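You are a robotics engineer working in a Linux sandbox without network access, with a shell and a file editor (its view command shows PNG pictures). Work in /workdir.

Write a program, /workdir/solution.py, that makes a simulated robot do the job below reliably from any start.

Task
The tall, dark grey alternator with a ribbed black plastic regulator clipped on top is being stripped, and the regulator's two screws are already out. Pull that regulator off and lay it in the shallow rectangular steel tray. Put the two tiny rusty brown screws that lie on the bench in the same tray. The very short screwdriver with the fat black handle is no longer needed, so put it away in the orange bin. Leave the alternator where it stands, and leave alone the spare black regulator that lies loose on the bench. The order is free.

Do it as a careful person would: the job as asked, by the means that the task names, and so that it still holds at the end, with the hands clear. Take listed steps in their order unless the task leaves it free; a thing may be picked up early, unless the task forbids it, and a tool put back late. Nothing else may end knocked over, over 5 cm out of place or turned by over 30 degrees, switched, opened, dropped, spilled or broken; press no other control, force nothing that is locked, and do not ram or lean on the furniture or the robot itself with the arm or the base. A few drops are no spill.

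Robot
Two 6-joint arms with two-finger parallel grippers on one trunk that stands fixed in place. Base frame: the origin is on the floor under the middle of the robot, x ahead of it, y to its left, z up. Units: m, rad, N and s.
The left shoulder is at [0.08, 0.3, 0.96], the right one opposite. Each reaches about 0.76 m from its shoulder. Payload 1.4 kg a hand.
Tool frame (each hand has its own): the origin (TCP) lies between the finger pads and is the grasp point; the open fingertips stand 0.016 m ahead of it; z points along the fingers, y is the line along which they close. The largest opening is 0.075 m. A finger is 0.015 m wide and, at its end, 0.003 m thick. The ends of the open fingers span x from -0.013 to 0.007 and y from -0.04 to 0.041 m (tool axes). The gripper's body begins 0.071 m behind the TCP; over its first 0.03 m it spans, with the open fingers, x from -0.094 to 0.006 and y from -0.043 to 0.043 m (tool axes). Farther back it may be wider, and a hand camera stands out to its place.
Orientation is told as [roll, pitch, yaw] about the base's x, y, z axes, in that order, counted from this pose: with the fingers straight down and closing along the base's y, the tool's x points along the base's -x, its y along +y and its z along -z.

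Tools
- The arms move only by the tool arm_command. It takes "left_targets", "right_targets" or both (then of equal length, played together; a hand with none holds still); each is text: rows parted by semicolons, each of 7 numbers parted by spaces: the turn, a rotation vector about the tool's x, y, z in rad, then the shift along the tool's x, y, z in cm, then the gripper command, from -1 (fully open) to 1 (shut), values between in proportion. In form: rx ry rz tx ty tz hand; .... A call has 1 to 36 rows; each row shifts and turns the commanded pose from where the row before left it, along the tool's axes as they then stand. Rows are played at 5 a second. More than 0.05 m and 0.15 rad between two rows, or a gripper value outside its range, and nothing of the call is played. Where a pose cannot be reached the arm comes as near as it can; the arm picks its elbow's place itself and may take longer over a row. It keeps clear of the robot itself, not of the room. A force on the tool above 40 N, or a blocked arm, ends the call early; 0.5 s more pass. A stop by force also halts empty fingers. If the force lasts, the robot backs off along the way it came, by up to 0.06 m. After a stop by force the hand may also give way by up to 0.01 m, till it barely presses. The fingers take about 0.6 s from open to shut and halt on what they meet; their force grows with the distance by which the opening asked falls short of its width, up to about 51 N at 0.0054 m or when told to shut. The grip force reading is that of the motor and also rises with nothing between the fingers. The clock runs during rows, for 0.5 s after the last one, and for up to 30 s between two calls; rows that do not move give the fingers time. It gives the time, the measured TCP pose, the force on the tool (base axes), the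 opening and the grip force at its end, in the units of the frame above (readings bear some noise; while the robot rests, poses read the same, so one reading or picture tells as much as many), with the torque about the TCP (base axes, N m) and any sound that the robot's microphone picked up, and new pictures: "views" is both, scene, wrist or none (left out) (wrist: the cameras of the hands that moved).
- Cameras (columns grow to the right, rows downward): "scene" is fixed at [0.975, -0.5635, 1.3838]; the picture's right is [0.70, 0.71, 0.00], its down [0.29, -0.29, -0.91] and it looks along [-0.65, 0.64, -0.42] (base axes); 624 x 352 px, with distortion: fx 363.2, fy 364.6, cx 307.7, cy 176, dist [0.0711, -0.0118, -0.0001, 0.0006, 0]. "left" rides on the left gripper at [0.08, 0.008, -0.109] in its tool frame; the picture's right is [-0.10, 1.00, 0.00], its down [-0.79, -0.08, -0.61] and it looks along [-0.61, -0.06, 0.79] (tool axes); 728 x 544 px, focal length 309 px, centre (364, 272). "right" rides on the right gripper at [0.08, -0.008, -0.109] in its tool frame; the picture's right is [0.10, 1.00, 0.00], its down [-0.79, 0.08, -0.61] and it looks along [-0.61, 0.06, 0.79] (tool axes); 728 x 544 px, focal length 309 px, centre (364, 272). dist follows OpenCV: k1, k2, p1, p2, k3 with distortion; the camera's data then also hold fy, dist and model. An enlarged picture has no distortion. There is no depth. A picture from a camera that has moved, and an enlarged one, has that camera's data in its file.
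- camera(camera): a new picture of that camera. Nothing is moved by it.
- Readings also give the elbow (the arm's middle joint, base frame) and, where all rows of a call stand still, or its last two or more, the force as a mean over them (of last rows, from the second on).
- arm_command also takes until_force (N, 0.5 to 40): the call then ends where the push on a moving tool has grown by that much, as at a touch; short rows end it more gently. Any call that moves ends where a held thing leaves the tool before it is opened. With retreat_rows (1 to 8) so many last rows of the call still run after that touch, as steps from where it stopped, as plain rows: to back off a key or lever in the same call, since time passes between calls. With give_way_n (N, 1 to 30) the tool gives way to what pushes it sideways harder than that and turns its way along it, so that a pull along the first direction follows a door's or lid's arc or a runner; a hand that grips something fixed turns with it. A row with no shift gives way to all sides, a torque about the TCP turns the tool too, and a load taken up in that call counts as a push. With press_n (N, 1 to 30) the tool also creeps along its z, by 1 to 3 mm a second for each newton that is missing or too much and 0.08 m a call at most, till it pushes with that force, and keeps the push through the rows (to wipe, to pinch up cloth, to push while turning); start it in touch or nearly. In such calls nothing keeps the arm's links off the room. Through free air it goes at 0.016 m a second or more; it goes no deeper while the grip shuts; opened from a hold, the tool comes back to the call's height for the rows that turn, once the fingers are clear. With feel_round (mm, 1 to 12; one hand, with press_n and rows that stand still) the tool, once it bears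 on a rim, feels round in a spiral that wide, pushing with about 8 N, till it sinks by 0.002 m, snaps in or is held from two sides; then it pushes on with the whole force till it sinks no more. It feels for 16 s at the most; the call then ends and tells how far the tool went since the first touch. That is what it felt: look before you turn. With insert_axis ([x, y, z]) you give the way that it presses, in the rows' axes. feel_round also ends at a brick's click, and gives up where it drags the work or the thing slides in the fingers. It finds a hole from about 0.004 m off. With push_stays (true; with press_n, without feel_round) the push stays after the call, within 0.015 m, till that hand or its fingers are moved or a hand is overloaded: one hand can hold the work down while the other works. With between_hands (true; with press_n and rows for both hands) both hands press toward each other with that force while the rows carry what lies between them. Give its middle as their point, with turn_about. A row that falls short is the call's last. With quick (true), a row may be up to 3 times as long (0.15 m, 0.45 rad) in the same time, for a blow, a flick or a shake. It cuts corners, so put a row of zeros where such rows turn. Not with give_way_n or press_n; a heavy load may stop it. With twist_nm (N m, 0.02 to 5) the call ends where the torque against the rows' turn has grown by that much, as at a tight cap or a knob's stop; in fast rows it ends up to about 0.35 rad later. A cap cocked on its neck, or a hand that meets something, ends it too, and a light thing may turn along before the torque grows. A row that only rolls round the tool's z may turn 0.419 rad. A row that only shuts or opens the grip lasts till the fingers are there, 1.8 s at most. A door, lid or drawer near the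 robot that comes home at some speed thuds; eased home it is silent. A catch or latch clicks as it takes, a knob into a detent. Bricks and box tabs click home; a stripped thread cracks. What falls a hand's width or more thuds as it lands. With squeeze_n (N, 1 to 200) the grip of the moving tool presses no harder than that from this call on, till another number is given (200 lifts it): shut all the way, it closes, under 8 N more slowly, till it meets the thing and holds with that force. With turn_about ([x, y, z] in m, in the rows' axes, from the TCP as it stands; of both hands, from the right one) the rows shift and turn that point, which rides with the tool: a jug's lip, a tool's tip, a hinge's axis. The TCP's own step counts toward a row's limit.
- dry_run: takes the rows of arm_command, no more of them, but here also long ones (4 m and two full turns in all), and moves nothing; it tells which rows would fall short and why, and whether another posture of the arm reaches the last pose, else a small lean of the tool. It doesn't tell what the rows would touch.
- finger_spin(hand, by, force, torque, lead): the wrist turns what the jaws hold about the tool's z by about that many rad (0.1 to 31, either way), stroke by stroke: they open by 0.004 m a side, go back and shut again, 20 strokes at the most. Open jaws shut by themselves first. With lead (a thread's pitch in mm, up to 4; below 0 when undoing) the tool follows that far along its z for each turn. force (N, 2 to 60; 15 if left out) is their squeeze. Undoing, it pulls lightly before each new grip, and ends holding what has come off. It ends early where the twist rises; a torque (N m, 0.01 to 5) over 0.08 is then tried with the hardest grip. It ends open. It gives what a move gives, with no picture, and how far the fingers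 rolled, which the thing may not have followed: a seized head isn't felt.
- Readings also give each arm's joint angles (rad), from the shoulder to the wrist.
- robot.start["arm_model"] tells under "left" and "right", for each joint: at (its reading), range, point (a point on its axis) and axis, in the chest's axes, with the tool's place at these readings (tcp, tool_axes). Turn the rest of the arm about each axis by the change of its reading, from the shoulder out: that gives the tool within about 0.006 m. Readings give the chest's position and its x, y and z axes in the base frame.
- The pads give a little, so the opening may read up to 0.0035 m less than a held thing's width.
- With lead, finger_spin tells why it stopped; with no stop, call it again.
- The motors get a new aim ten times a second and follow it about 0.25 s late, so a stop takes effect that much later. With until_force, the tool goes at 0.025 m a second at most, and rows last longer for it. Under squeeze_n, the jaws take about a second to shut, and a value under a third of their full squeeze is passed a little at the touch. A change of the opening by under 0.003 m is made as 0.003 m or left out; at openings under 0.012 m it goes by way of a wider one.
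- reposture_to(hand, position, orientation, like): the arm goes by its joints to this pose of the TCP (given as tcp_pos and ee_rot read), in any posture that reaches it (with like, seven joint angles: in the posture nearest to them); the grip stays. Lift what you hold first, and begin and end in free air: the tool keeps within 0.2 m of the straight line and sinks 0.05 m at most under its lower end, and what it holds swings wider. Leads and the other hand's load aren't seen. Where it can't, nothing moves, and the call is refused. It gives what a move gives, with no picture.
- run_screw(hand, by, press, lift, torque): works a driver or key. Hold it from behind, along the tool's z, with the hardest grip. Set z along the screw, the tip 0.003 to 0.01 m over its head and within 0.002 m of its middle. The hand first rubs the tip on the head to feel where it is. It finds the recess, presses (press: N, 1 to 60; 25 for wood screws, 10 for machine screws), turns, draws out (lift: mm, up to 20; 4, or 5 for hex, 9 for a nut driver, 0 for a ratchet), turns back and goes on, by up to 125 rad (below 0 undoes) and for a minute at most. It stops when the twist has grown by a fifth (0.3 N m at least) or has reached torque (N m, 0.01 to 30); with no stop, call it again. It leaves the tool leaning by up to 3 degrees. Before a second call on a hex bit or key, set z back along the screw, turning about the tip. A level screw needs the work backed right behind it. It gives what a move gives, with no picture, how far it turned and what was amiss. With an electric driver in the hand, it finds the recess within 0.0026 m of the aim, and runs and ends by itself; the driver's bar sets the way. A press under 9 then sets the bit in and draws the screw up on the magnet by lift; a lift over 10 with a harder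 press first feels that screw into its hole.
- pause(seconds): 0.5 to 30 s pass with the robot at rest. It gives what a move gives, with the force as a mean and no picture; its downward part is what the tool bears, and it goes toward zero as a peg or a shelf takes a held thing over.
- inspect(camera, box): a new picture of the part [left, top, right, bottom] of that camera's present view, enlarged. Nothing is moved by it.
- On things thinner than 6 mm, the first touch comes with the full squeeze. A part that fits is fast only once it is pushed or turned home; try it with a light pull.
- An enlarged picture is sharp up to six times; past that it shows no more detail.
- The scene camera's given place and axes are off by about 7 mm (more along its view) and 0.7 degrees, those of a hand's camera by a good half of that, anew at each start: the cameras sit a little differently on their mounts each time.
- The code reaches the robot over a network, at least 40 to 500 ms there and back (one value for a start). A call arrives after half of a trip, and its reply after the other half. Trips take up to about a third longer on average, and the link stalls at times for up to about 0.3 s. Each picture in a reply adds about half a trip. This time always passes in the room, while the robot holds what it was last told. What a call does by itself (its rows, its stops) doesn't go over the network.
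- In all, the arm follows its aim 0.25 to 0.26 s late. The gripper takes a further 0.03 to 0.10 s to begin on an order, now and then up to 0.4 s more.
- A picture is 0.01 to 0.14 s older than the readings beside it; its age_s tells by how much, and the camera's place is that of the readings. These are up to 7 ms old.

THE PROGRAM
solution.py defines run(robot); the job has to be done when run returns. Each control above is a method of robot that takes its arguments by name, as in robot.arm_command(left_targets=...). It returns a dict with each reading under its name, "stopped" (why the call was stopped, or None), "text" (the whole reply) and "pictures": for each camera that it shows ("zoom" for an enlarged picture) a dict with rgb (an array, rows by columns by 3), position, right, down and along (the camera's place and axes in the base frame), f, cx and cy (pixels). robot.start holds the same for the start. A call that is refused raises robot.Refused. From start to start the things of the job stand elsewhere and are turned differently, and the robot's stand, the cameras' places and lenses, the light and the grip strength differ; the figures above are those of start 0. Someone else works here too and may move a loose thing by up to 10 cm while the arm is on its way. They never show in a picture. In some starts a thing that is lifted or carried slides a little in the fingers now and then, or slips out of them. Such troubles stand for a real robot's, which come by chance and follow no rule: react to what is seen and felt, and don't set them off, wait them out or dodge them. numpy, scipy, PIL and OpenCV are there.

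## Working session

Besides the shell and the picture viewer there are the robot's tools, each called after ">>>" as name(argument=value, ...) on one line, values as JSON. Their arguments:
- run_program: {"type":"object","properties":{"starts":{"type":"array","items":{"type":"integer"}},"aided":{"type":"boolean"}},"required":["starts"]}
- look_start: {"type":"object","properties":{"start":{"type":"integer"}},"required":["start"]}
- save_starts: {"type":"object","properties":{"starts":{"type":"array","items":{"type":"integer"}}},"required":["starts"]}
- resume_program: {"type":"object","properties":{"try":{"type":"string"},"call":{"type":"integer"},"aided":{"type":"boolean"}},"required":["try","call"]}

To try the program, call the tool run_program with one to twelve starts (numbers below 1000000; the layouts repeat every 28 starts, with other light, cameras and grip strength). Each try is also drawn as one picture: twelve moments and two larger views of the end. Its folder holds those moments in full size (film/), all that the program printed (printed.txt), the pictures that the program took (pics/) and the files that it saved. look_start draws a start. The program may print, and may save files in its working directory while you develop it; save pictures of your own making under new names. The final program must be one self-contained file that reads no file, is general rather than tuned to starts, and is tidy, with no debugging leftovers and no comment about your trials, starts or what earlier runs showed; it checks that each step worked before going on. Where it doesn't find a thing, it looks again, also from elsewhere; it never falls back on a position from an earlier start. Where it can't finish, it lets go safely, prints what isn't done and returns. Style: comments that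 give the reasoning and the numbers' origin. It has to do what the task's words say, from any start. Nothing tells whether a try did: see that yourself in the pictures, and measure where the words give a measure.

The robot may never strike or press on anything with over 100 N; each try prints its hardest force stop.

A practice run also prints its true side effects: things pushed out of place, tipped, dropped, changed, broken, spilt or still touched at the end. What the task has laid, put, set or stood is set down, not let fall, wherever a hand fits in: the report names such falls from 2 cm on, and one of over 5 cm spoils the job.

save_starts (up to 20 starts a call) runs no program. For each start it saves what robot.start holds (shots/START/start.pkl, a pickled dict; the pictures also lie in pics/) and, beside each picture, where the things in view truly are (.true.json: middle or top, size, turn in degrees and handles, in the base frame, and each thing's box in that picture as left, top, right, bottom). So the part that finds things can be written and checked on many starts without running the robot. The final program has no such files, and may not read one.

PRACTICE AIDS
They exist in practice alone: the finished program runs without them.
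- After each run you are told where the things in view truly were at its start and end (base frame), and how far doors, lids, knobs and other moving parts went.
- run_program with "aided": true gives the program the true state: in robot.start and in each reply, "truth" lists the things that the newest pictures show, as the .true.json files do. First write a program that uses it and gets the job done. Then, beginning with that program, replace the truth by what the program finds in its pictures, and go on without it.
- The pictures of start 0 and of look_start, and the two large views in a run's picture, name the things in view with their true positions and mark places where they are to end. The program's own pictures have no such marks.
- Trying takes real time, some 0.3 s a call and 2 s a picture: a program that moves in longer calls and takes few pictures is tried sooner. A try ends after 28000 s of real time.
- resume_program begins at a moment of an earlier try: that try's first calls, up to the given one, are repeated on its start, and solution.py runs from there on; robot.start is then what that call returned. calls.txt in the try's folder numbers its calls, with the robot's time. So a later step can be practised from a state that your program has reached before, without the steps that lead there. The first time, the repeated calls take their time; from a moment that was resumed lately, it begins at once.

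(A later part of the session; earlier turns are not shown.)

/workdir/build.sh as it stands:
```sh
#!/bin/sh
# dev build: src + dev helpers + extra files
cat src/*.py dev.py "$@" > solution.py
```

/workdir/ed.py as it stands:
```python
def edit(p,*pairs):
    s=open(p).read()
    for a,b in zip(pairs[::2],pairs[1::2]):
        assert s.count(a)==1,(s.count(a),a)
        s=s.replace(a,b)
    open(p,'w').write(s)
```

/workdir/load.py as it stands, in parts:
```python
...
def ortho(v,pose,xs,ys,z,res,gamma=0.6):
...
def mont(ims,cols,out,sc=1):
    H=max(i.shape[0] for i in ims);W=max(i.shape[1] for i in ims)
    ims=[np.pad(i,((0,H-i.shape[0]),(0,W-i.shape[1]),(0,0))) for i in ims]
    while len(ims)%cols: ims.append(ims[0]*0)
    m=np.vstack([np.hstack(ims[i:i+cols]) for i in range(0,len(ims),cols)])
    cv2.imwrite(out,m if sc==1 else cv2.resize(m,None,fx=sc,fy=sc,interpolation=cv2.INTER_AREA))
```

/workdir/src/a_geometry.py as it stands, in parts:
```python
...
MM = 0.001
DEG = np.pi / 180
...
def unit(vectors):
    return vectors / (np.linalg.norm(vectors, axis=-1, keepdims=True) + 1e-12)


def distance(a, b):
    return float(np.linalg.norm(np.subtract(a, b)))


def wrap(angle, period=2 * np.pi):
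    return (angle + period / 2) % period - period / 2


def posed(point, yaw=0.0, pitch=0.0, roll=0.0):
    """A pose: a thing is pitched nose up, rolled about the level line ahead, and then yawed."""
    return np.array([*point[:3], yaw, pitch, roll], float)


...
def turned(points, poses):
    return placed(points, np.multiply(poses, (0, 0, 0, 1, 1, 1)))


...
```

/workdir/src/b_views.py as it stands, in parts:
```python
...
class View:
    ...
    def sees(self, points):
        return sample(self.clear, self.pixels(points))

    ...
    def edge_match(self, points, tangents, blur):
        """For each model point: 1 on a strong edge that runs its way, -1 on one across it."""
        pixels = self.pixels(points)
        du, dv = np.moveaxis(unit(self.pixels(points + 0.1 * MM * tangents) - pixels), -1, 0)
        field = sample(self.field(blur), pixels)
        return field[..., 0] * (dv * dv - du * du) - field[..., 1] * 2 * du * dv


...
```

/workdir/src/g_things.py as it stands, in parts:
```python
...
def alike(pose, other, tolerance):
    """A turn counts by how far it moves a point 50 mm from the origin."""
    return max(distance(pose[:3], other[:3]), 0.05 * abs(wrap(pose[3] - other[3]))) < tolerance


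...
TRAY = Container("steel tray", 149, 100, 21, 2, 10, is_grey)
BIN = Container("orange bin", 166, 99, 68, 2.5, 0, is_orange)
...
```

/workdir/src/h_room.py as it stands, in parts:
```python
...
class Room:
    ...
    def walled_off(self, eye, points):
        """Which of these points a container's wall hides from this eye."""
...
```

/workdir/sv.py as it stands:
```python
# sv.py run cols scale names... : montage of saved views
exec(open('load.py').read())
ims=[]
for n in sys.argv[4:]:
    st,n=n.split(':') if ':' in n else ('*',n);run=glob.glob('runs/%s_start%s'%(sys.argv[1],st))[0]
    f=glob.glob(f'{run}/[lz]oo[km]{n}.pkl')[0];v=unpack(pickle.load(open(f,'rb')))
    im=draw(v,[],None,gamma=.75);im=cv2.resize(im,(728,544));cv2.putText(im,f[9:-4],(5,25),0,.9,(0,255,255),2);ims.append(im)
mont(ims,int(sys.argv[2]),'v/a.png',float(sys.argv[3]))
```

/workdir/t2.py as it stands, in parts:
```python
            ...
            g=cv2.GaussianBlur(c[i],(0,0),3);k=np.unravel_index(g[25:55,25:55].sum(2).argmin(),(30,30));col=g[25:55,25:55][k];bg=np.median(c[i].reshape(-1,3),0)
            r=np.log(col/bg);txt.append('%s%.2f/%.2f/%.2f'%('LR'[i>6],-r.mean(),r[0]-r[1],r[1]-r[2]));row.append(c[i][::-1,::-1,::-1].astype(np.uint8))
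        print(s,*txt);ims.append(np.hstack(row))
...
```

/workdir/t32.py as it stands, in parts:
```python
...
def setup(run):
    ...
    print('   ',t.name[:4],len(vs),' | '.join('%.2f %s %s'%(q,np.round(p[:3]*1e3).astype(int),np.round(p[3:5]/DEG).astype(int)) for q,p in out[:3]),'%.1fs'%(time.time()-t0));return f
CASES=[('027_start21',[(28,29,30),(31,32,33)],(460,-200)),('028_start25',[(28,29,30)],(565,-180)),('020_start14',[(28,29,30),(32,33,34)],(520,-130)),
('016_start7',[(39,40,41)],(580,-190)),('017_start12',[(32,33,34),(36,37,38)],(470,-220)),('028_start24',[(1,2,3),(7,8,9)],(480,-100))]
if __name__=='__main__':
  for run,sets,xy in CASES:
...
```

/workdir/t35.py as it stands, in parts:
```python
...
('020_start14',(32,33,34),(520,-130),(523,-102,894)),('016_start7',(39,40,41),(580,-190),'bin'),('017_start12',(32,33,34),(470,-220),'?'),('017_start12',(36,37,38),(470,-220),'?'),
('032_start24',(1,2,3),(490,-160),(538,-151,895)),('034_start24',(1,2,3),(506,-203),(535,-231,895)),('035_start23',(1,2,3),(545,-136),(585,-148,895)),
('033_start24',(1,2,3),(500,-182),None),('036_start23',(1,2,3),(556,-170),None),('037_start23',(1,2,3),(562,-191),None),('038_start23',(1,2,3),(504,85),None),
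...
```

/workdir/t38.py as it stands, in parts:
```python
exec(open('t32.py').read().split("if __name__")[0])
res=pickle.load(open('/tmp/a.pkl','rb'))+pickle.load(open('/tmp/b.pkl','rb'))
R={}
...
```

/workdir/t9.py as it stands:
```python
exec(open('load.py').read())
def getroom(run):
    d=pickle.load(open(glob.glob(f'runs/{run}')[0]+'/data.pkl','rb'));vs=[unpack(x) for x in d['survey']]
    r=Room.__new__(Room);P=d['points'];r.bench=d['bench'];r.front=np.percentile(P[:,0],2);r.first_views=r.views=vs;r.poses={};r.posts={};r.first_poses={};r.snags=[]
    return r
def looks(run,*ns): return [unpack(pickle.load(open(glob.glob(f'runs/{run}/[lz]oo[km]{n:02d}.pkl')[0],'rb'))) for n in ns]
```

>>> resume_program(try="039_start21", call=169)

```text
start 21: the program ran to its end; ended at 484 s after 50 calls; force stops 0; side effects: none; picture: runs/040_start21/film.png
truly, at the start (base frame, m): worn regulator middle [0.498, 0.036, 1.022], turned -78.0 degrees; steel parts tray top [0.51, -0.125, 0.883], turned 0.0 degrees; regulator screw middle [0.404, -0.078, 0.886], turned -27.0 degrees; steel parts tray middle [0.51, -0.125, 0.891], turned 0.0 degrees; regulator screw middle [0.416, -0.13, 0.886], turned 169.0 degrees; stubby screwdriver middle [0.545, 0.237, 0.896], turned -90.0 degrees; orange parts bin middle [0.49, -0.25, 0.915], turned 0.0 degrees; red test lead middle [0.401, 0.185, 0.831]; black test lead middle [0.401, 0.154, 0.806]; red test probe middle [0.434, 0.151, 0.885], turned -22.0 degrees; red tool tin middle [0.471, 0.413, 0.892], turned -19.0 degrees; cross bit middle [0.463, 0.424, 0.89], turned -105.0 degrees; cross-peen hammer middle [0.46, -0.535, 0.894], turned -102.0 degrees; multimeter dial middle [0.553, 0.312, 0.915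], turned to 0.0 degrees (shut -100.0, open 100.0); red tin lid middle [0.491, 0.469, 0.892], turned to 180.0 degrees (shut 0.0, open 180.0); digital multimeter middle [0.562, 0.313, 0.901], turned -86.0 degrees
truly, at the end (base frame, m): worn regulator middle [0.498, 0.036, 1.022], turned -78.0 degrees; steel parts tray top [0.51, -0.125, 0.883], turned 0.0 degrees; regulator screw middle [0.461, -0.143, 0.89], turned -65.0 degrees; steel parts tray middle [0.51, -0.125, 0.891], turned 0.0 degrees; regulator screw middle [0.46, -0.109, 0.89], turned 164.0 degrees; stubby screwdriver middle [0.451, -0.263, 0.897], turned -146.0 degrees; orange parts bin middle [0.488, -0.252, 0.915], turned 1.0 degrees; cross bit middle [0.463, 0.41, 0.89], turned -103.0 degrees; red tool tin middle [0.471, 0.413, 0.892], turned -19.0 degrees; cross bit middle [0.463, 0.424, 0.89], turned -105.0 degrees; cross-peen hammer middle [0.46, -0.535, 0.894], turned -102.0 degrees; flat bit middle [0.502, 0.396, 0.89], turned -113.0 degrees; red test probe middle [0.434, 0.151, 0.885], turned -22.0 degrees; multimeter dial middle [0.553, 0.312, 0.915], turned to 0.0 degrees (shut -100.0, open 100.0); flat bit middle [0.501, 0.407, 0.89], turned -117.0 degrees; red test lead middle [0.401, 0.185, 0.831]
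truly, parts that move: multimeter dial turns from -100 (shut) to 100 (open) degrees: 0 at the start, 0 to 0 on the way, 0 at the end; red tin lid turns from 0 (shut) to 180 (open) degrees: 180 at the start, 180 to 180 on the way, 180 at the end; small bench drawer slides from 0 (shut) to 320 (open) mm: 0 at the start, 0 to 0 on the way, 0 at the end; wrench socket turns from 0 (shut) to 360 (open) degrees: 0 at the start, 0 to 0 on the way, 0 at the end; wrench trigger slides from 0 (shut) to 7 (open) mm: -0 at the start, -0 to -0 on the way, -0 at the end; wrench direction switch slides from -3 (shut) to 3 (open) mm: -3 at the start, -3 to -3 on the way, -3 at the end
['039_start21', '28', 'SCREWDRIVER']
None
```

```bash
cd /workdir; grep -v creep runs/040_start21/log.txt | cut -c1-170 | sed -n '14,75p'
```

```text
   step right [ 427.4 -175.2 1029.8  -13.3   15.     0. ] [-0.4 -1.   2.1] 41.8 [-7.8 -4.3 -6.4]
   look03 right
  find steel tray 3 0.46 [ 508 -124  901] [0 0 0] | 0.46 [ 508 -124  901] [0 0 0] | 0.17 [ 533 -124  901] [1 0 0]
  find orange bin 3 0.63 [ 489 -249  948] [0 0 0] | 0.63 [ 489 -249  948] [1 0 0] | 0.27 [ 458 -249  948] [0 0 0]
  find screwdriver 3 0.13 [ 454 -182  896] [0 0 0] | 0.03 [532 -88 896] [2 0 0] | 0.03 [558 -94 896] [-24   0   0]
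  find fallen screwdriver 3 0.52 [ 454 -182  922] [158 -84   0] | 0.51 [ 455 -183  924] [102 -84   0] | 0.49 [ 454 -183  924] [154 -84   0]
  stance right (array([ 456.5, -172.6,  918.4,   88. ,   30. ,    0. ]), 'room 3.0')
  stance right (array([ 456.5, -172.6,  918.4,   88. ,   30. ,    0. ]), 'room 3.0')
  route 14
   step right [ 454.9 -217.5  996.4   88.    30.     0. ] [-1.1  1.3  2.6] 41.8 [-5.   0.8 -2.1]
   look04 right
  find steel tray 1 0.40 [ 506 -129  901] [0 0 0] | 0.34 [ 471 -101  901] [0 0 0] | 0.32 [ 507 -100  901] [-1  0  0]
  find orange bin 1 0.65 [ 490 -253  948] [0 0 0] | 0.65 [ 490 -253  948] [0 0 0] | 0.28 [ 455 -285  948] [90  0  0]
  find fallen screwdriver 1 0.73 [ 451 -179  929] [158 -76   0] | 0.73 [ 453 -190  948] [ 98 -44   0] | 0.72 [ 453 -188  947] [ 98 -44   0]
  stance right (array([ 434.3, -203.2, 1028.2,   46.6,   15. ,    0. ]), 'room 48.2')
  route 8
   step right [ 434.3 -203.2 1028.2   46.6   15.     0. ] [ 0.5 -1.6  2. ] 41.8 [-9.3 -2.1 -6.3]
   look05 right
  stance right (array([ 426.6, -190.6, 1028.2,   16.6,   15. ,    0. ]), 'room 50.1')
  route 5
   step right [ 426.6 -190.6 1028.2   16.6   15.     0. ] [ 0.9 -1.2 -3. ] 41.8 [7.6 2.2 5. ]
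   look06 right
  stance right (array([ 426.2, -175.9, 1028.2,  -13.4,   15. ,    0. ]), 'room 52.1')
  route 5
   step right [ 426.2 -175.9 1028.2  -13.4   15.     0. ] [-0.4 -1.1  2.5] 41.8 [-3.8 -2.8 -2.8]
   look07 right
  find steel tray 3 0.42 [ 508 -124  901] [0 0 0] | 0.42 [ 508 -124  901] [0 0 0] | 0.17 [ 533 -125  901] [0 0 0]
  find orange bin 3 0.63 [ 489 -249  948] [0 0 0] | 0.63 [ 489 -249  948] [0 0 0] | 0.27 [ 457 -249  948] [0 0 0]
  find screwdriver 3 0.14 [ 453 -181  896] [2 0 0] | 0.05 [ 425 -312  896] [-7  0  0] | 0.02 [ 456 -314  896] [-2  0  0]
  find fallen screwdriver 3 0.77 [ 454 -182  923] [160 -84   0] | 0.51 [ 454 -182  923] [ 86 -84   0] | 0.51 [ 454 -182  923] [ 86 -84   0]
  stance right (array([ 457.5, -174.1,  924.5,   80. ,   22. ,    0. ]), 'room 5.1')
  route 12
   step right [ 451.6 -207.3 1007.9   80.    22.     0. ] [-0.5  1.1  2.3] 41.8 [-7.7 -0.2 -5.3]
  grip 32.5 [1.1 1.1 2.2]
   lift [-2.5  0.3  1.5] 32.5 [-9.3 -2.3 -6. ]
STATE 55 picked screwdriver right
  stance right (array([ 481.6, -249.1,  922.2,    0.5,   41.6,    0. ]), 'room 11.1')
  route 66
   step right [ 493.  -179.6 1013.6   74.2   24.     0. ] [-0.8  1.   2.2] 32.3 [-9.9 -0.6 -6. ]
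   step right [ 499.  -185.4 1025.8   68.1   25.5    0. ] [-2.4  2.3 -0.3] 32.3 [1.8 0.3 0.4]
   step right [ 505.1 -191.2 1030.1   62.    27.     0. ] [-3.1  2.4 -6.1] 32.3 [-1.6  0.1 -2.6]
   step right [ 509.3 -214.3 1026.9   37.4   32.8    0. ] [-1.6  2.8 -6.5] 32.3 [9.1 1.  4.6]
   step right [ 503.5 -243.3 1012.     6.6   40.1    0. ] [-0.4 -0.9 -7.3] 32.3 [5.9 0.  1.8]
   step right [ 481.6 -249.1 1012.2    0.5   41.6    0. ] [ 0.  -1.1 -5.3] 32.3 [5.4 0.2 2.2]
   look08 right
  find orange bin 1 0.62 [ 492 -250  948] [1 0 0] | 0.62 [ 493 -250  948] [1 0 0] | 0.29 [ 445 -251  948] [1 0 0]
   step right [ 481.6 -249.1 1012.2    0.5   41.6    0. ] [-0.6  0.6 -8.7] 42.2 [ 0.2  0.  -3.6]
== screwdriver
STATE 71 advance screwdriver
  stance right (array([ 447.6, -237.5, 1002.5,  -22.9,   15. ,    0. ]), 'room 53.0')
  route 8
   step right [ 447.6 -237.5 1002.5  -22.9   15.     0. ] [-0.7 -1.4 -0.3] 42.2 [-5.9 -1.3 -3.5]
   look09 right
  stance right (array([ 454.9, -250.9, 1004.5,    7.1,   10. ,    0. ]), 'room 55.6')
  route 5
   step right [ 454.9 -250.9 1004.5    7.1   10.     0. ] [-1.8  2.7  1.2] 42.2 [-0.4  0.1  1.1]
   look10 right
  stance right (array([ 451.1, -265.7, 1002.5,   37.1,   15. ,    0. ]), 'room 53.0')
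  route 5
   step right [ 451.1 -265.7 1002.5   37.1   15.     0. ] [ 0.7  2.8 -3.9] 42.2 [6.1 1.3 3.1]
   look11 right
  find steel tray 3 0.53 [ 508 -125  901] [0 0 0] | 0.53 [ 508 -125  901] [0 0 0] | 0.21 [ 464 -125  901] [0 0 0]
```

View /workdir/runs/040_start21/film.png

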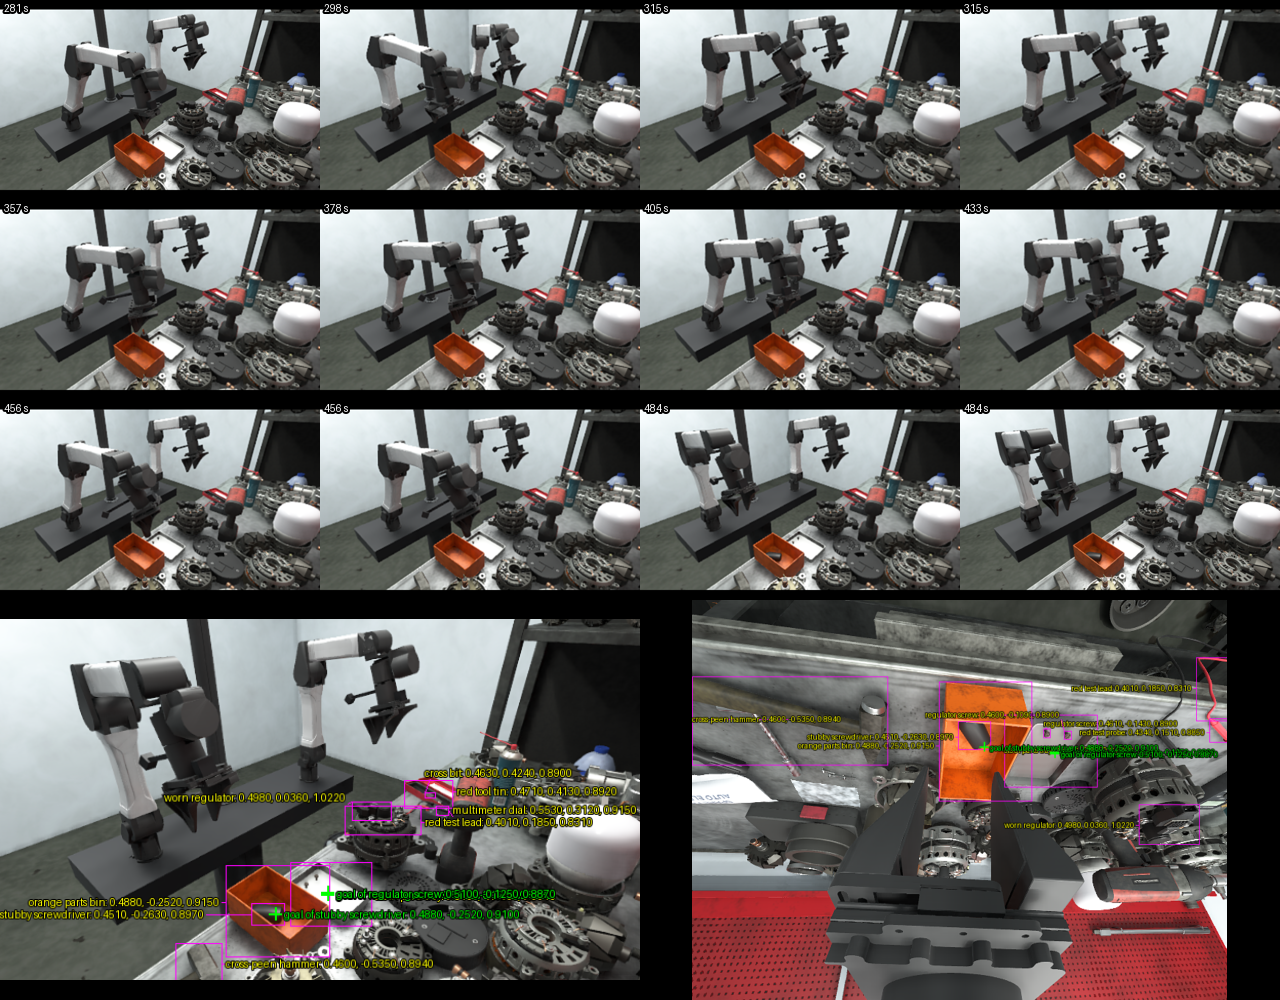

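```bash
cd /workdir; cat > /tmp/e.py <<'EOF'
exec(open('ed.py').read())
edit('src/g_things.py','''    return max(distance(pose[:3], other[:3]), 0.05 * abs(wrap(pose[3] - other[3]))) < tolerance
''','''    swing = distance(*turned([(0.05, 0, 0)], [pose, other]))
    return max(distance(pose[:3], other[:3]), swing) < tolerance
''')
EOF
python3 /tmp/e.py; ./build.sh exp_state.py; printf "028_start24 151 SCREWDRIVER drop 172\n028_start24 151 SCREWDRIVER drop 186\n028_start24 151 SCREWDRIVER drop 198\n" > res.txt; cat lg.sh
```

```text
#!/bin/sh
# brief log: lg.sh RUN_startS
grep -e '==' -e TROUBLE -e STOPPED -e grip -e DROP -e 'find screw' -e 'find regul' -e 'find fallen' runs/$1/log.txt | cut -c1-${2:-100}
```

>>> resume_program(try="028_start24", call=151)

```text
start 24: the program ran to its end; ended at 368 s after 48 calls; force stops 0; side effects: none; picture: runs/041_start24/film.png
truly, at the start (base frame, m): worn regulator middle [0.548, 0.036, 1.022], turned -78.0 degrees; regulator screw middle [0.46, -0.118, 0.886], turned -35.0 degrees; steel parts tray middle [0.56, -0.125, 0.891], turned 0.0 degrees; regulator screw middle [0.467, -0.07, 0.886], turned -102.0 degrees; stubby screwdriver middle [0.595, 0.237, 0.896], turned -90.0 degrees; orange parts bin middle [0.54, -0.25, 0.915], turned 0.0 degrees; red test lead middle [0.451, 0.185, 0.831]; red tool tin middle [0.521, 0.413, 0.892], turned -19.0 degrees; cross bit middle [0.513, 0.424, 0.89], turned -105.0 degrees; black test lead middle [0.451, 0.154, 0.806]; red test probe middle [0.484, 0.151, 0.885], turned -22.0 degrees; multimeter dial middle [0.603, 0.312, 0.915], turned to 0.0 degrees (shut -100.0, open 100.0); digital multimeter middle [0.612, 0.313, 0.901], turned -86.0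 degrees; red tin lid middle [0.541, 0.469, 0.892], turned to 180.0 degrees (shut 0.0, open 180.0); black test probe middle [0.519, 0.089, 0.885], turned -26.0 degrees; cross-peen hammer middle [0.51, -0.535, 0.894], turned -102.0 degrees
truly, at the end (base frame, m): worn regulator middle [0.548, 0.036, 1.022], turned -78.0 degrees; steel parts tray top [0.555, -0.125, 0.883], turned 1.0 degrees; steel parts tray middle [0.555, -0.125, 0.891], turned 1.0 degrees; regulator screw middle [0.544, -0.117, 0.888], turned 142.0 degrees; stubby screwdriver middle [0.529, -0.257, 0.897], turned -172.0 degrees; orange parts bin middle [0.54, -0.25, 0.915], turned 0.0 degrees; cross bit middle [0.513, 0.41, 0.89], turned -103.0 degrees; red test probe middle [0.484, 0.151, 0.885], turned -22.0 degrees; cross bit middle [0.513, 0.424, 0.89], turned -105.0 degrees; red tool tin middle [0.521, 0.413, 0.892], turned -19.0 degrees; cross-peen hammer middle [0.51, -0.535, 0.894], turned -102.0 degrees; red test lead middle [0.451, 0.185, 0.831]; flat bit middle [0.552, 0.396, 0.89], turned -113.0 degrees; flat bit middle [0.551, 0.407, 0.89], turned -117.0 degrees; multimeter dial middle [0.603, 0.312, 0.915], turned to 0.0 degrees (shut -100.0, open 100.0); red tin lid middle [0.541, 0.469, 0.892], turned to 180.0 degrees (shut 0.0, open 180.0)
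truly, parts that move: multimeter dial turns from -100 (shut) to 100 (open) degrees: 0 at the start, 0 to 0 on the way, 0 at the end; red tin lid turns from 0 (shut) to 180 (open) degrees: 180 at the start, 180 to 180 on the way, 180 at the end; small bench drawer slides from 0 (shut) to 320 (open) mm: 0 at the start, 0 to 0 on the way, 0 at the end
['028_start24', '151', 'SCREWDRIVER', 'drop', '172']
DROP at [ 536.8 -164.2  950.9]
None
```

>>> resume_program(try="028_start24", call=151)

```text
start 24: the program ran to its end; ended at 455 s after 65 calls; force stops 0; side effects: stubby screwdriver was dropped, not set down; stubby screwdriver was let fall 7 cm into its place; picture: runs/042_start24/film.png
truly, at the start (base frame, m): worn regulator middle [0.548, 0.036, 1.022], turned -78.0 degrees; regulator screw middle [0.46, -0.118, 0.886], turned -35.0 degrees; steel parts tray middle [0.56, -0.125, 0.891], turned 0.0 degrees; regulator screw middle [0.467, -0.07, 0.886], turned -102.0 degrees; stubby screwdriver middle [0.595, 0.237, 0.896], turned -90.0 degrees; orange parts bin middle [0.54, -0.25, 0.915], turned 0.0 degrees; red test lead middle [0.451, 0.185, 0.831]; red tool tin middle [0.521, 0.413, 0.892], turned -19.0 degrees; cross bit middle [0.513, 0.424, 0.89], turned -105.0 degrees; black test lead middle [0.451, 0.154, 0.806]; red test probe middle [0.484, 0.151, 0.885], turned -22.0 degrees; multimeter dial middle [0.603, 0.312, 0.915], turned to 0.0 degrees (shut -100.0, open 100.0); digital multimeter middle [0.612, 0.313, 0.901], turned -86.0 degrees; red tin lid middle [0.541, 0.469, 0.892], turned to 180.0 degrees (shut 0.0, open 180.0); black test probe middle [0.519, 0.089, 0.885], turned -26.0 degrees; cross-peen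 hammer middle [0.51, -0.535, 0.894], turned -102.0 degrees
truly, at the end (base frame, m): worn regulator middle [0.548, 0.036, 1.022], turned -78.0 degrees; steel parts tray top [0.557, -0.132, 0.883], turned 2.0 degrees; steel parts tray middle [0.557, -0.132, 0.891], turned 2.0 degrees; regulator screw middle [0.559, -0.137, 0.89], turned -21.0 degrees; stubby screwdriver middle [0.506, -0.135, 0.898], turned -81.0 degrees; orange parts bin middle [0.54, -0.25, 0.915], turned 0.0 degrees; red test probe middle [0.484, 0.151, 0.885], turned -22.0 degrees; red tool tin middle [0.521, 0.413, 0.892], turned -19.0 degrees; cross-peen hammer middle [0.51, -0.535, 0.894], turned -102.0 degrees; red test lead middle [0.451, 0.185, 0.831]; multimeter dial middle [0.603, 0.312, 0.915], turned to 0.0 degrees (shut -100.0, open 100.0); red tin lid middle [0.541, 0.469, 0.892], turned to 180.0 degrees (shut 0.0, open 180.0); digital multimeter middle [0.612, 0.313, 0.901], turned -86.0 degrees; black test lead middle [0.451, 0.154, 0.806]; black test probe middle [0.519, 0.089, 0.885], turned -26.0 degrees; wrench socket middle [0.687, 0.263, 1.07], turned to 0.0 degrees (shut 0.0, open 360.0)
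truly, parts that move: multimeter dial turns from -100 (shut) to 100 (open) degrees: 0 at the start, 0 to 0 on the way, 0 at the end; red tin lid turns from 0 (shut) to 180 (open) degrees: 180 at the start, 180 to 180 on the way, 180 at the end; small bench drawer slides from 0 (shut) to 320 (open) mm: 0 at the start, 0 to 0 on the way, 0 at the end; wrench socket turns from 0 (shut) to 360 (open) degrees: 0 at the start, 0 to 0 on the way, 0 at the end
['028_start24', '151', 'SCREWDRIVER', 'drop', '186']
DROP at [ 539.6 -171.   959.4]
the fingers met something at the screwdriver
```

>>> resume_program(try="028_start24", call=151)

```text
start 24: the program ran to its end; ended at 420 s after 74 calls; force stops 0; side effects: none; picture: runs/043_start24/film.png
truly, at the start (base frame, m): worn regulator middle [0.548, 0.036, 1.022], turned -78.0 degrees; regulator screw middle [0.46, -0.118, 0.886], turned -35.0 degrees; steel parts tray middle [0.56, -0.125, 0.891], turned 0.0 degrees; regulator screw middle [0.467, -0.07, 0.886], turned -102.0 degrees; stubby screwdriver middle [0.595, 0.237, 0.896], turned -90.0 degrees; orange parts bin middle [0.54, -0.25, 0.915], turned 0.0 degrees; red test lead middle [0.451, 0.185, 0.831]; red tool tin middle [0.521, 0.413, 0.892], turned -19.0 degrees; cross bit middle [0.513, 0.424, 0.89], turned -105.0 degrees; black test lead middle [0.451, 0.154, 0.806]; red test probe middle [0.484, 0.151, 0.885], turned -22.0 degrees; multimeter dial middle [0.603, 0.312, 0.915], turned to 0.0 degrees (shut -100.0, open 100.0); digital multimeter middle [0.612, 0.313, 0.901], turned -86.0 degrees; red tin lid middle [0.541, 0.469, 0.892], turned to 180.0 degrees (shut 0.0, open 180.0); black test probe middle [0.519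, 0.089, 0.885], turned -26.0 degrees; cross-peen hammer middle [0.51, -0.535, 0.894], turned -102.0 degrees
truly, at the end (base frame, m): worn regulator middle [0.548, 0.036, 1.022], turned -78.0 degrees; steel parts tray top [0.561, -0.123, 0.883], turned -1.0 degrees; regulator screw middle [0.51, -0.103, 0.888], turned 52.0 degrees; steel parts tray middle [0.561, -0.123, 0.891], turned -1.0 degrees; regulator screw middle [0.516, -0.139, 0.89], turned -83.0 degrees; stubby screwdriver middle [0.558, -0.261, 0.899], turned 114.0 degrees; orange parts bin middle [0.536, -0.273, 0.915], turned 12.0 degrees; cross bit middle [0.513, 0.41, 0.89], turned -103.0 degrees; red test probe middle [0.484, 0.151, 0.885], turned -22.0 degrees; cross bit middle [0.513, 0.424, 0.89], turned -105.0 degrees; red tool tin middle [0.521, 0.413, 0.892], turned -19.0 degrees; cross-peen hammer middle [0.51, -0.535, 0.894], turned -102.0 degrees; red test lead middle [0.451, 0.185, 0.831]; flat bit middle [0.552, 0.396, 0.89], turned -113.0 degrees; flat bit middle [0.551, 0.407, 0.89], turned -117.0 degrees; multimeter dial middle [0.603, 0.312, 0.915], turned to 0.0 degrees (shut -100.0, open 100.0)
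truly, parts that move: multimeter dial turns from -100 (shut) to 100 (open) degrees: 0 at the start, 0 to 0 on the way, 0 at the end; red tin lid turns from 0 (shut) to 180 (open) degrees: 180 at the start, 180 to 180 on the way, 180 at the end; small bench drawer slides from 0 (shut) to 320 (open) mm: 0 at the start, 0 to 0 on the way, 0 at the end
['028_start24', '151', 'SCREWDRIVER', 'drop', '198']
DROP at [ 543.8 -174.1  969.3]
None
```

```bash
cd /workdir; for r in 041 042 043; do echo "#### $r"; grep -E "==|TROUBLE|STOPPED|grip|DROP|find (screwd|fallen)|stance right.*room -?[0-9]\.|lift" runs/${r}_start24/log.txt | cut -c1-120; done; grep -B14 "met something" runs/042_start24/log.txt | cut -c1-130 | head -40; python3 sv.py 042 3 0.7 01 02 03 04 05 08
```

```text
#### 041
  find screwdriver 14 0.59 [573 236 894] [0 0 0] | 0.23 [575 399 894] [-37   0   0] | 0.09 [ 482 -269  894] [-87   0   0
== screwdriver
  stance right (array([ 521.1, -248.9,  892. ,    0.5,   20.6,    0. ]), 'room 6.3')
DROP at [ 536.8 -164.2  950.9]
TROUBLE the screwdriver slipped out of the fingers
== screwdriver
  find screwdriver 3 0.36 [ 518 -107  894] [11  0  0] | 0.17 [625 -62 894] [-31   0   0] | 0.09 [ 483 -236  894] [76  0 
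  find fallen screwdriver 3 0.19 [ 512 -108  895] [ 8 36  0] | -0.00 [ 547 -183  896] [ 0 -4  0] | -0.10 [ 472 -268  894
  find screwdriver 6 0.69 [ 517 -107  894] [8 0 0] | 0.23 [548  -7 894] [-5  0  0] | 0.11 [556 -12 894] [17  0  0]
  find fallen screwdriver 6 0.70 [ 517 -107  894] [8 0 0] | 0.70 [ 517 -107  894] [8 0 0] | 0.51 [ 421 -270  949] [-62  
  stance right (array([ 528.6, -110.4,  884.8,    8. ,   30. ,    0. ]), 'room 4.6')
  stance right (array([ 528.6, -110.4,  884.8,    8. ,   30. ,    0. ]), 'room 4.6')
  find screwdriver 1 0.64 [ 517 -106  894] [14  0  0] | 0.44 [ 528 -103  894] [16  0  0]
  grip 30.4 [-4.8 -1.3  0.1]
   lift [ 4.1 -1.8 -7.7] 30.4 [5.4 1.8 0.9]
  stance right (array([ 530.6, -248.8,  891.4,    0.2,   20.2,    0. ]), 'room 4.1')
== screwdriver
  find screwdriver 3 0.89 [ 509 -259  894] [8 0 0] | 0.88 [ 509 -258  894] [7 0 0] | 0.34 [ 452 -243  894] [-90   0   0]
  find fallen screwdriver 3 0.91 [ 508 -259  896] [ 8 -6  0] | 0.90 [ 508 -259  895] [ 8 -6  0] | 0.90 [ 508 -259  895] 
#### 042
  find screwdriver 14 0.59 [573 236 894] [0 0 0] | 0.23 [575 399 894] [-37   0   0] | 0.09 [ 482 -269  894] [-87   0   0
== screwdriver
  stance right (array([ 521.1, -248.9,  892. ,    0.5,   20.6,    0. ]), 'room 6.3')
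DROP at [ 539.6 -171.   959.4]
TROUBLE the screwdriver slipped out of the fingers
== screwdriver
  find screwdriver 3 0.82 [ 502 -141  894] [-88   0   0] | 0.24 [ 501 -152  894] [87  0  0] | 0.24 [ 501 -152  894] [87 
  find fallen screwdriver 3 0.83 [ 502 -141  894] [88 -6  0] | 0.18 [ 464 -225  900] [16 16  0] | -0.15 [ 558 -184  894]
  find screwdriver 6 0.85 [ 502 -141  894] [-88   0   0] | 0.32 [ 501 -152  894] [-92   0   0] | 0.16 [557 -10 894] [5 0
  find fallen screwdriver 6 0.88 [ 501 -141  897] [88 -8  0] | 0.61 [ 490 -151  918] [ 78 -28   0] | 0.47 [ 489 -164  92
  find screwdriver 1 0.95 [ 500 -145  894] [-94   0   0] | 0.95 [ 500 -144  894] [-94   0   0] | 0.79 [ 498 -141  894] [
TROUBLE the fingers met something at the screwdriver
== screwdriver
  find screwdriver 3 1.08 [ 497 -145  894] [-84   0   0] | 1.06 [ 498 -146  894] [-84   0   0] | 0.22 [ 499 -159  894] [
  find fallen screwdriver 3 0.47 [ 491 -155  907] [-88   6   0] | 0.44 [ 484 -162  919] [ 86 -16   0] | 0.42 [ 482 -165 
  stance right (array([ 503.6, -140.6,  883.7,  -44. ,   14. ,    0. ]), 'room 1.7')
  stance right (array([ 503.6, -140.6,  883.7,  -44. ,   14. ,    0. ]), 'room 1.7')
  find screwdriver 1 0.94 [ 499 -144  894] [-82   0   0] | 0.15 [ 561 -147  894] [-97   0   0] | 0.09 [ 469 -114  894] [
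TROUBLE the fingers met something at the screwdriver
#### 043
  find screwdriver 14 0.59 [573 236 894] [0 0 0] | 0.23 [575 399 894] [-37   0   0] | 0.09 [ 482 -269  894] [-87   0   0
== screwdriver
  stance right (array([ 521.1, -248.9,  892. ,    0.5,   20.6,    0. ]), 'room 6.3')
DROP at [ 543.8 -174.1  969.3]
TROUBLE the screwdriver slipped out of the fingers
== screwdriver
  find screwdriver 3 0.56 [ 461 -191  894] [8 0 0] | 0.36 [ 496 -188  894] [2 0 0] | 0.14 [ 465 -114  894] [-88   0   0]
  find fallen screwdriver 3 0.56 [ 461 -191  895] [ 6 -2  0] | 0.56 [ 461 -190  893] [6 6 0] | 0.55 [ 461 -192  898] [10
  find screwdriver 6 0.57 [ 463 -191  894] [6 0 0] | 0.39 [ 495 -189  894] [2 0 0] | 0.19 [ 508 -188  894] [1 0 0]
  find fallen screwdriver 6 0.58 [ 460 -192  894] [  4 -10   0] | 0.58 [ 462 -192  894] [ 6 -4  0] | 0.58 [ 462 -192  89
  stance right (array([ 456.4, -191.7,  886.2,  -34. ,   42. ,    0. ]), 'room 2.1')
  stance right (array([ 456.4, -191.7,  886.2,  -34. ,   42. ,    0. ]), 'room 2.1')
  find screwdriver 1 0.85 [ 460 -187  894] [11  0  0] | 0.85 [ 460 -187  894] [11  0  0] | 0.16 [ 486 -188  894] [-10   
  grip 26.0 [0.  1.4 1.4]
   lift [ -3.   -0.6 -10.9] 26.0 [-0.9  0.  -3.3]
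== screwdriver
  find screwdriver 3 0.80 [ 540 -266  894] [23  0  0] | 0.80 [ 540 -267  894] [22  0  0] | 0.07 [ 466 -144  894] [97  0 
  find fallen screwdriver 3 0.81 [ 540 -266  896] [22 -6  0] | 0.81 [ 540 -266  896] [22 -4  0] | 0.19 [ 687 -234  909] 
  find screwdriver 1 0.95 [ 500 -145  894] [-94   0   0] | 0.95 [ 500 -144  894] [-94   0   0] | 0.79 [ 498 -141  894] [-90   0   
   sideways 3.5
   step left [ 493.5 -123.3  914.1  -48.    46.   -15. ] [4.5 2.9 4.8] 41.9 [ 1.8 -1.   1.6]
   creep [  1.1  -9.2 -13.2] [-0.7 -3.1 -7.5] [-9.8  7.4 -0.3]
   creep [ -1.9  -2.1 -12.8] [-2.7 -1.9 -8.8] [-7.   7.2 -0.9]
   creep [ -1.9  -1.8 -12.9] [-4.3 -3.4 -9.1] [-3.   4.5  1.1]
   creep [ -1.5  -0.8 -12.4] [-5.5 -4.1 -8.9] [-3.8  5.3  0.7]
   creep [ -1.2  -0.6 -12.4] [-6.6 -4.4 -9. ] [-6.6  7.5  0.4]
   creep [ -0.6   0.4 -12.3] [-6.9 -4.  -9.2] [0.5 1.7 0.9]
   creep [ -0.4   0.8 -12.6] [-7.3 -3.2 -8.9] [ 2.9 -2.3  1.2]
   creep [ -1.6   2.4 -11.6] [-8.3 -0.8 -7.6] [ 6.5 -3.2  4.5]
   creep [ -1.3   2.5 -10.5] [-8.9  1.2 -8.7] [ 6.1 -4.   2.7]
   creep [ -0.6   1.9 -10.4] [-8.6  2.5 -8.8] [ 6.  -4.9  2.5]
   step left [ 493.5 -123.3  914.1  -48.    46.   -15. ] [ 0.9 -3.2 -7.4] 41.9 [ 7.3 -6.1  0.4]
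TROUBLE the fingers met something at the screwdriver
--
   look11 right
  find steel tray 1 0.63 [ 550 -129  899] [2 0 0] | 0.63 [ 550 -129  899] [2 0 0] | 0.25 [ 512 -130  899] [1 0 0]
  find orange bin 1 0.19 [ 503 -217  946] [-89   0   0] | 0.17 [ 473 -220  946] [-90   0   0] | 0.16 [ 474 -156  946] [90  0  0]
  find screwdriver 1 0.94 [ 499 -144  894] [-82   0   0] | 0.15 [ 561 -147  894] [-97   0   0] | 0.09 [ 469 -114  894] [-158    0 
   sideways -1.6
   creep [  4.1  -5.9 -22.3] [  2.9  -3.4 -14.3] [4.6 3.3 8.6]
   creep [  2.4  -4.9 -22.8] [ 4.6 -7.7 -9.8] [-12.6  -3.1   0. ]
   creep [ -0.9  -2.6 -23.4] [ 3.5 -6.5 -9.6] [-7.5 -0.2  0.9]
   creep [ -0.9  -1.8 -22.9] [ 2.8 -8.1 -9. ] [-3.5  0.9  1.6]
   creep [ -0.9  -1.5 -22.9] [ 1.9 -8.7 -8.9] [2.5 1.9 4.5]
   creep [ -0.5  -1.3 -22.6] [ 1.6 -8.8 -8.8] [3.8 4.3 5.6]
   creep [ -0.4  -1.4 -22.5] [ 1.2 -9.1 -8.9] [5.2 3.6 5. ]
   creep [ -0.5  -1.3 -22.4] [ 0.8 -8.8 -8.9] [5.4 3.8 6.4]
   step right [ 497.7 -132.7  922.5  -44.    14.     0. ] [-0.  -2.1  0.7] 42.0 [-1.6 -2.  -1.4]
TROUBLE the fingers met something at the screwdriver
```

View /workdir/v/a.png

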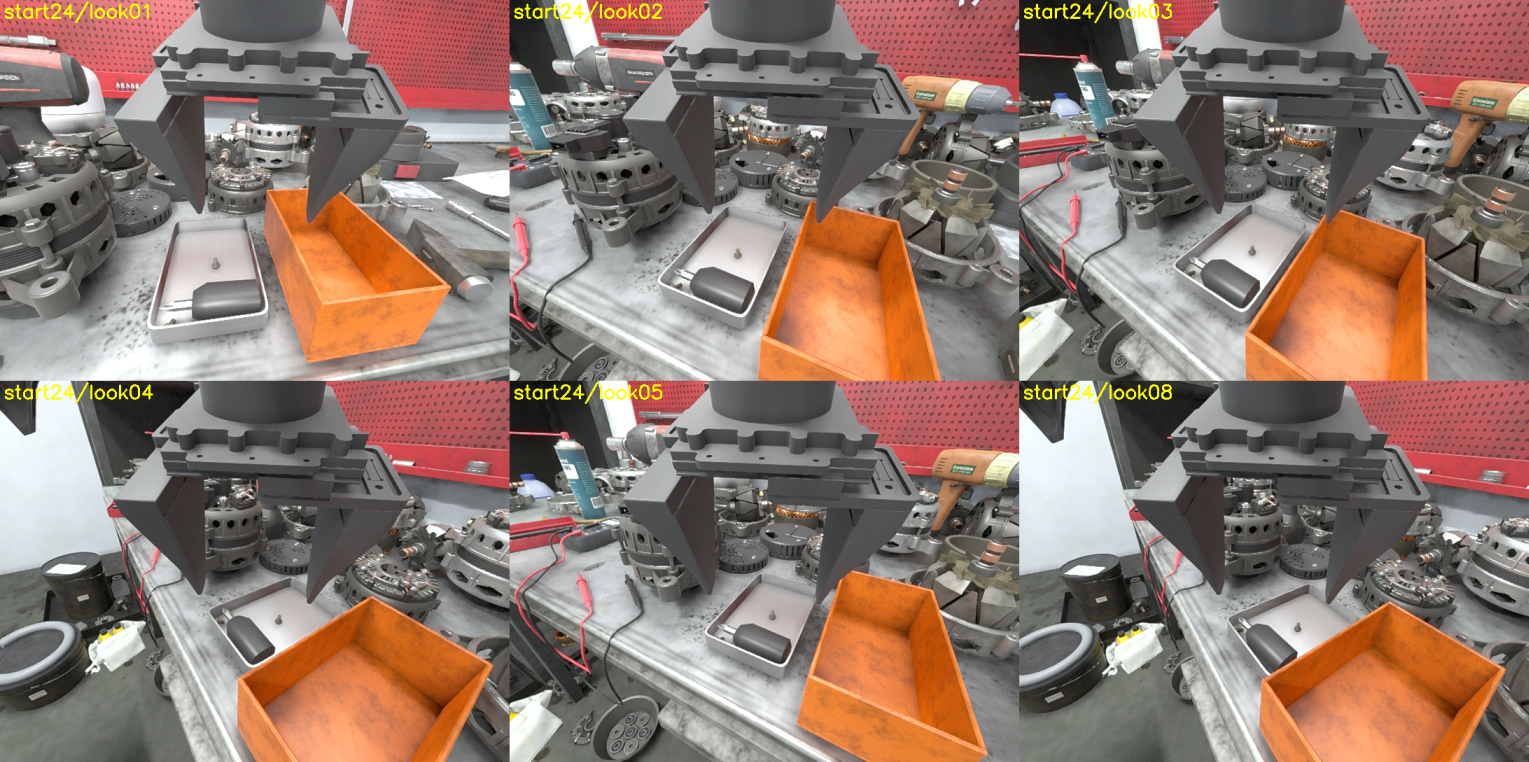

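```bash
cd /workdir; cat > t39.py <<'EOF'
# blade-end cue
exec(open('t32.py').read().split("if __name__")[0])
res=pickle.load(open('/tmp/a.pkl','rb'))+pickle.load(open('/tmp/b.pkl','rb'))
L=[]
for run,ns,name,poses,f in res:
    if name=='screwdriver' and f and f[0][0]>.42 and f[0][1][0]<.7: L.append((run,ns,f[0][1],poses))
L=L[::2]
for run,ns,p in [('042_start24',(1,2,3),(502,-141,894,92,0)),('042_start24',(8,9,10),(497,-145,894,96,0)),('043_start24',(1,2,3),(461,-191,894,8,0)),('043_start24',(4,5,6),(461,-191,894,8,0)),('041_start24',(4,5,6),(517,-107,894,8,0)),
  ('028_start25',(28,29,30),(632,-136,889,12,0)),('020_start14',(28,29,30),(519,-99,894,0,0)),('016_start7',(39,40,41),(540,-205,895,-46,0)),('039_start21',(1,2,3),(455,-182,924,-100,82)),('035_start23',(1,2,3),(574,-140,889,-18,0))]:
    L.append((run,ns,posed(np.array(p[:3])*MM,p[3]*DEG,p[4]*DEG),None))
def cue(v,pose,r,xs,hs,blur):
    axis=turned([(1,0,0)],pose)[0];side=unit(np.cross(axis,pose[:3]-v.place));out=[]
    for end in (1,-1):
        best=[]
        for sh in np.arange(-4,4.1,1):
            P=np.array([pose[:3]+(end*x*axis+(s*h+sh)*side)*MM for x,h in zip(xs,hs) for s in (1,-1)])
            ok=(v.sees(P)>.5)&~r.walled_off(v.place,P)
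            m=v.edge_match(P,np.tile(axis,(len(P),1)),blur)*ok
            best.append(m.reshape(-1,2).mean(0).min())
        out.append(max(best))
    return out
R={}
for run,ns,p,poses in L:
    if run not in R: R[run]=setup(run)
    r=R[run];vs=looks(run,*ns)
    if poses: r.poses={TRAY:poses['steel tray'],BIN:poses['orange bin']}
    xs=np.arange(38,51,1.5)
    c=np.array([cue(v,p,r,xs,xs*0+3,1) for v in vs])
    print(run,ns[0],(p[:3]*1e3).round(),(p[3]/DEG).round(),' '.join('%.2f/%.2f'%tuple(x) for x in c),' => %.2f'%(c[:,0]-c[:,1]).mean())
EOF
python3 t39.py
```

```text
027_start17 24 [624. 240. 901.] 0.0 0.22/0.06 -0.14/-0.39 -0.05/-0.26  => 0.21
027_start17 34 [ 573. -246.  901.] 1.0 -0.03/0.00 0.01/0.00 0.15/-0.06  => 0.06
027_start19 27 [577. 282. 897.] 1.0 0.12/-0.00 -0.22/-0.33 -0.06/-0.18  => 0.12
027_start19 37 [ 518. -202.  897.] 2.0 0.25/-0.08 -0.02/0.00 -0.02/0.00  => 0.09
027_start19 49 [ 517. -205.  897.] 2.0 0.22/0.00 0.13/0.00 0.16/0.00  => 0.17
027_start19 58 [ 516. -205.  897.] 3.0 0.26/0.00 0.24/0.00 0.25/0.00  => 0.25
027_start22 24 [462.   2. 891.] -11.0 0.46/-0.22 0.32/-0.30 -0.07/-0.14  => 0.46
027_start22 38 [ 530. -201.  891.] 1.0 0.35/0.00 0.22/0.00 0.23/0.00  => 0.27
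028_start23 27 [525. -39. 889.] -10.0 0.24/-0.20 0.16/-0.28 -0.05/-0.40  => 0.41
028_start23 36 [ 576. -246.  889.] -2.0 -0.07/0.00 -0.08/0.00 0.16/-0.07  => 0.03
028_start23 48 [ 578. -248.  889.] 2.0 0.35/0.00 -0.01/0.00 0.09/0.00  => 0.14
028_start23 54 [ 576. -245.  889.] 0.0 -0.04/0.00 -0.15/0.00 0.04/-0.08  => -0.02
028_start24 24 [575. 236. 894.] 0.0 0.16/-0.00 -0.12/-0.36 -0.13/-0.32  => 0.20
028_start24 34 [ 518. -248.  894.] 1.0 -0.00/-0.00 0.04/-0.08 0.15/-0.05  => 0.11
028_start26 26 [625. 290. 893.] 1.0 0.00/-0.25 -0.25/-0.54 -0.26/-0.55  => 0.28
028_start26 59 [627. 289. 893.] 0.0 -0.18/-0.19 0.02/-0.32 0.18/-0.22  => 0.25
028_start26 67 [519.  -0. 893.] 13.0 0.34/-0.05 0.02/-0.39 -0.09/-0.50  => 0.40
028_start26 81 [ 575. -202.  893.] 3.0 0.01/0.00 0.26/0.00 0.24/0.00  => 0.17
028_start26 87 [ 574. -201.  893.] 2.0 0.09/0.00 0.04/0.00 0.08/0.00  => 0.07
028_start26 99 [ 574. -199.  893.] 2.0 -0.06/0.00 -0.14/0.00 0.26/-0.10  => 0.05
028_start26 117 [ 574. -202.  893.] 2.0 0.06/0.00 0.16/0.00 0.01/0.00  => 0.08
028_start26 129 [ 573. -201.  893.] 0.0 0.25/-0.08 -0.06/0.00 -0.09/0.00  => 0.06
042_start24 1 [ 502. -141.  894.] 92.0 0.53/0.15 0.65/-0.12 0.56/-0.19  => 0.63
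042_start24 8 [ 497. -145.  894.] 96.0 0.55/0.00 0.56/0.12 0.50/-0.05  => 0.51
043_start24 1 [ 461. -191.  894.] 8.0 0.00/0.00 0.20/0.00 0.42/0.00  => 0.21
043_start24 4 [ 461. -191.  894.] 8.0 0.22/-0.20 0.15/-0.22 0.00/-0.02  => 0.27
041_start24 4 [ 517. -107.  894.] 8.0 0.16/-0.06 0.07/-0.06 0.04/-0.10  => 0.17
028_start25 28 [ 632. -136.  889.] 12.0 0.17/-0.21 -0.06/-0.38 0.00/-0.37  => 0.36
020_start14 28 [519. -99. 894.] 0.0 0.50/-0.02 0.00/-0.04 -0.02/-0.12  => 0.22
016_start7 39 [ 540. -205.  895.] -46.0 0.11/0.00 0.24/0.00 0.00/0.00  => 0.12
039_start21 1 [ 455. -182.  924.] -100.0 -0.01/0.00 -0.07/0.22 0.30/0.08  => -0.03
035_start23 1 [ 574. -140.  889.] -18.0 0.37/-0.02 0.28/-0.00 -0.03/-0.05  => 0.23
```

```bash
cd /workdir; cat > t40.py <<'EOF'
exec(open('t32.py').read().split("if __name__")[0])
ims=[]
for run,ns,p in [('042_start24',(1,2,3),(502,-141,894,92,0)),('043_start24',(4,5,6),(461,-191,894,8,0)),('020_start14',(28,29,30),(519,-99,894,0,0)),('027_start22',(24,25,26),(462,2,891,-11,0))]:
    p=posed(np.array(p[:3])*MM,p[3]*DEG,p[4]*DEG)
    for v in looks(run,*ns): ims.append(ortho(v,p,(-45,75),(-30,30),0,.25))
mont(ims,6,'v/a.png')
EOF
python3 t40.py
```

```text
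(no output)
```

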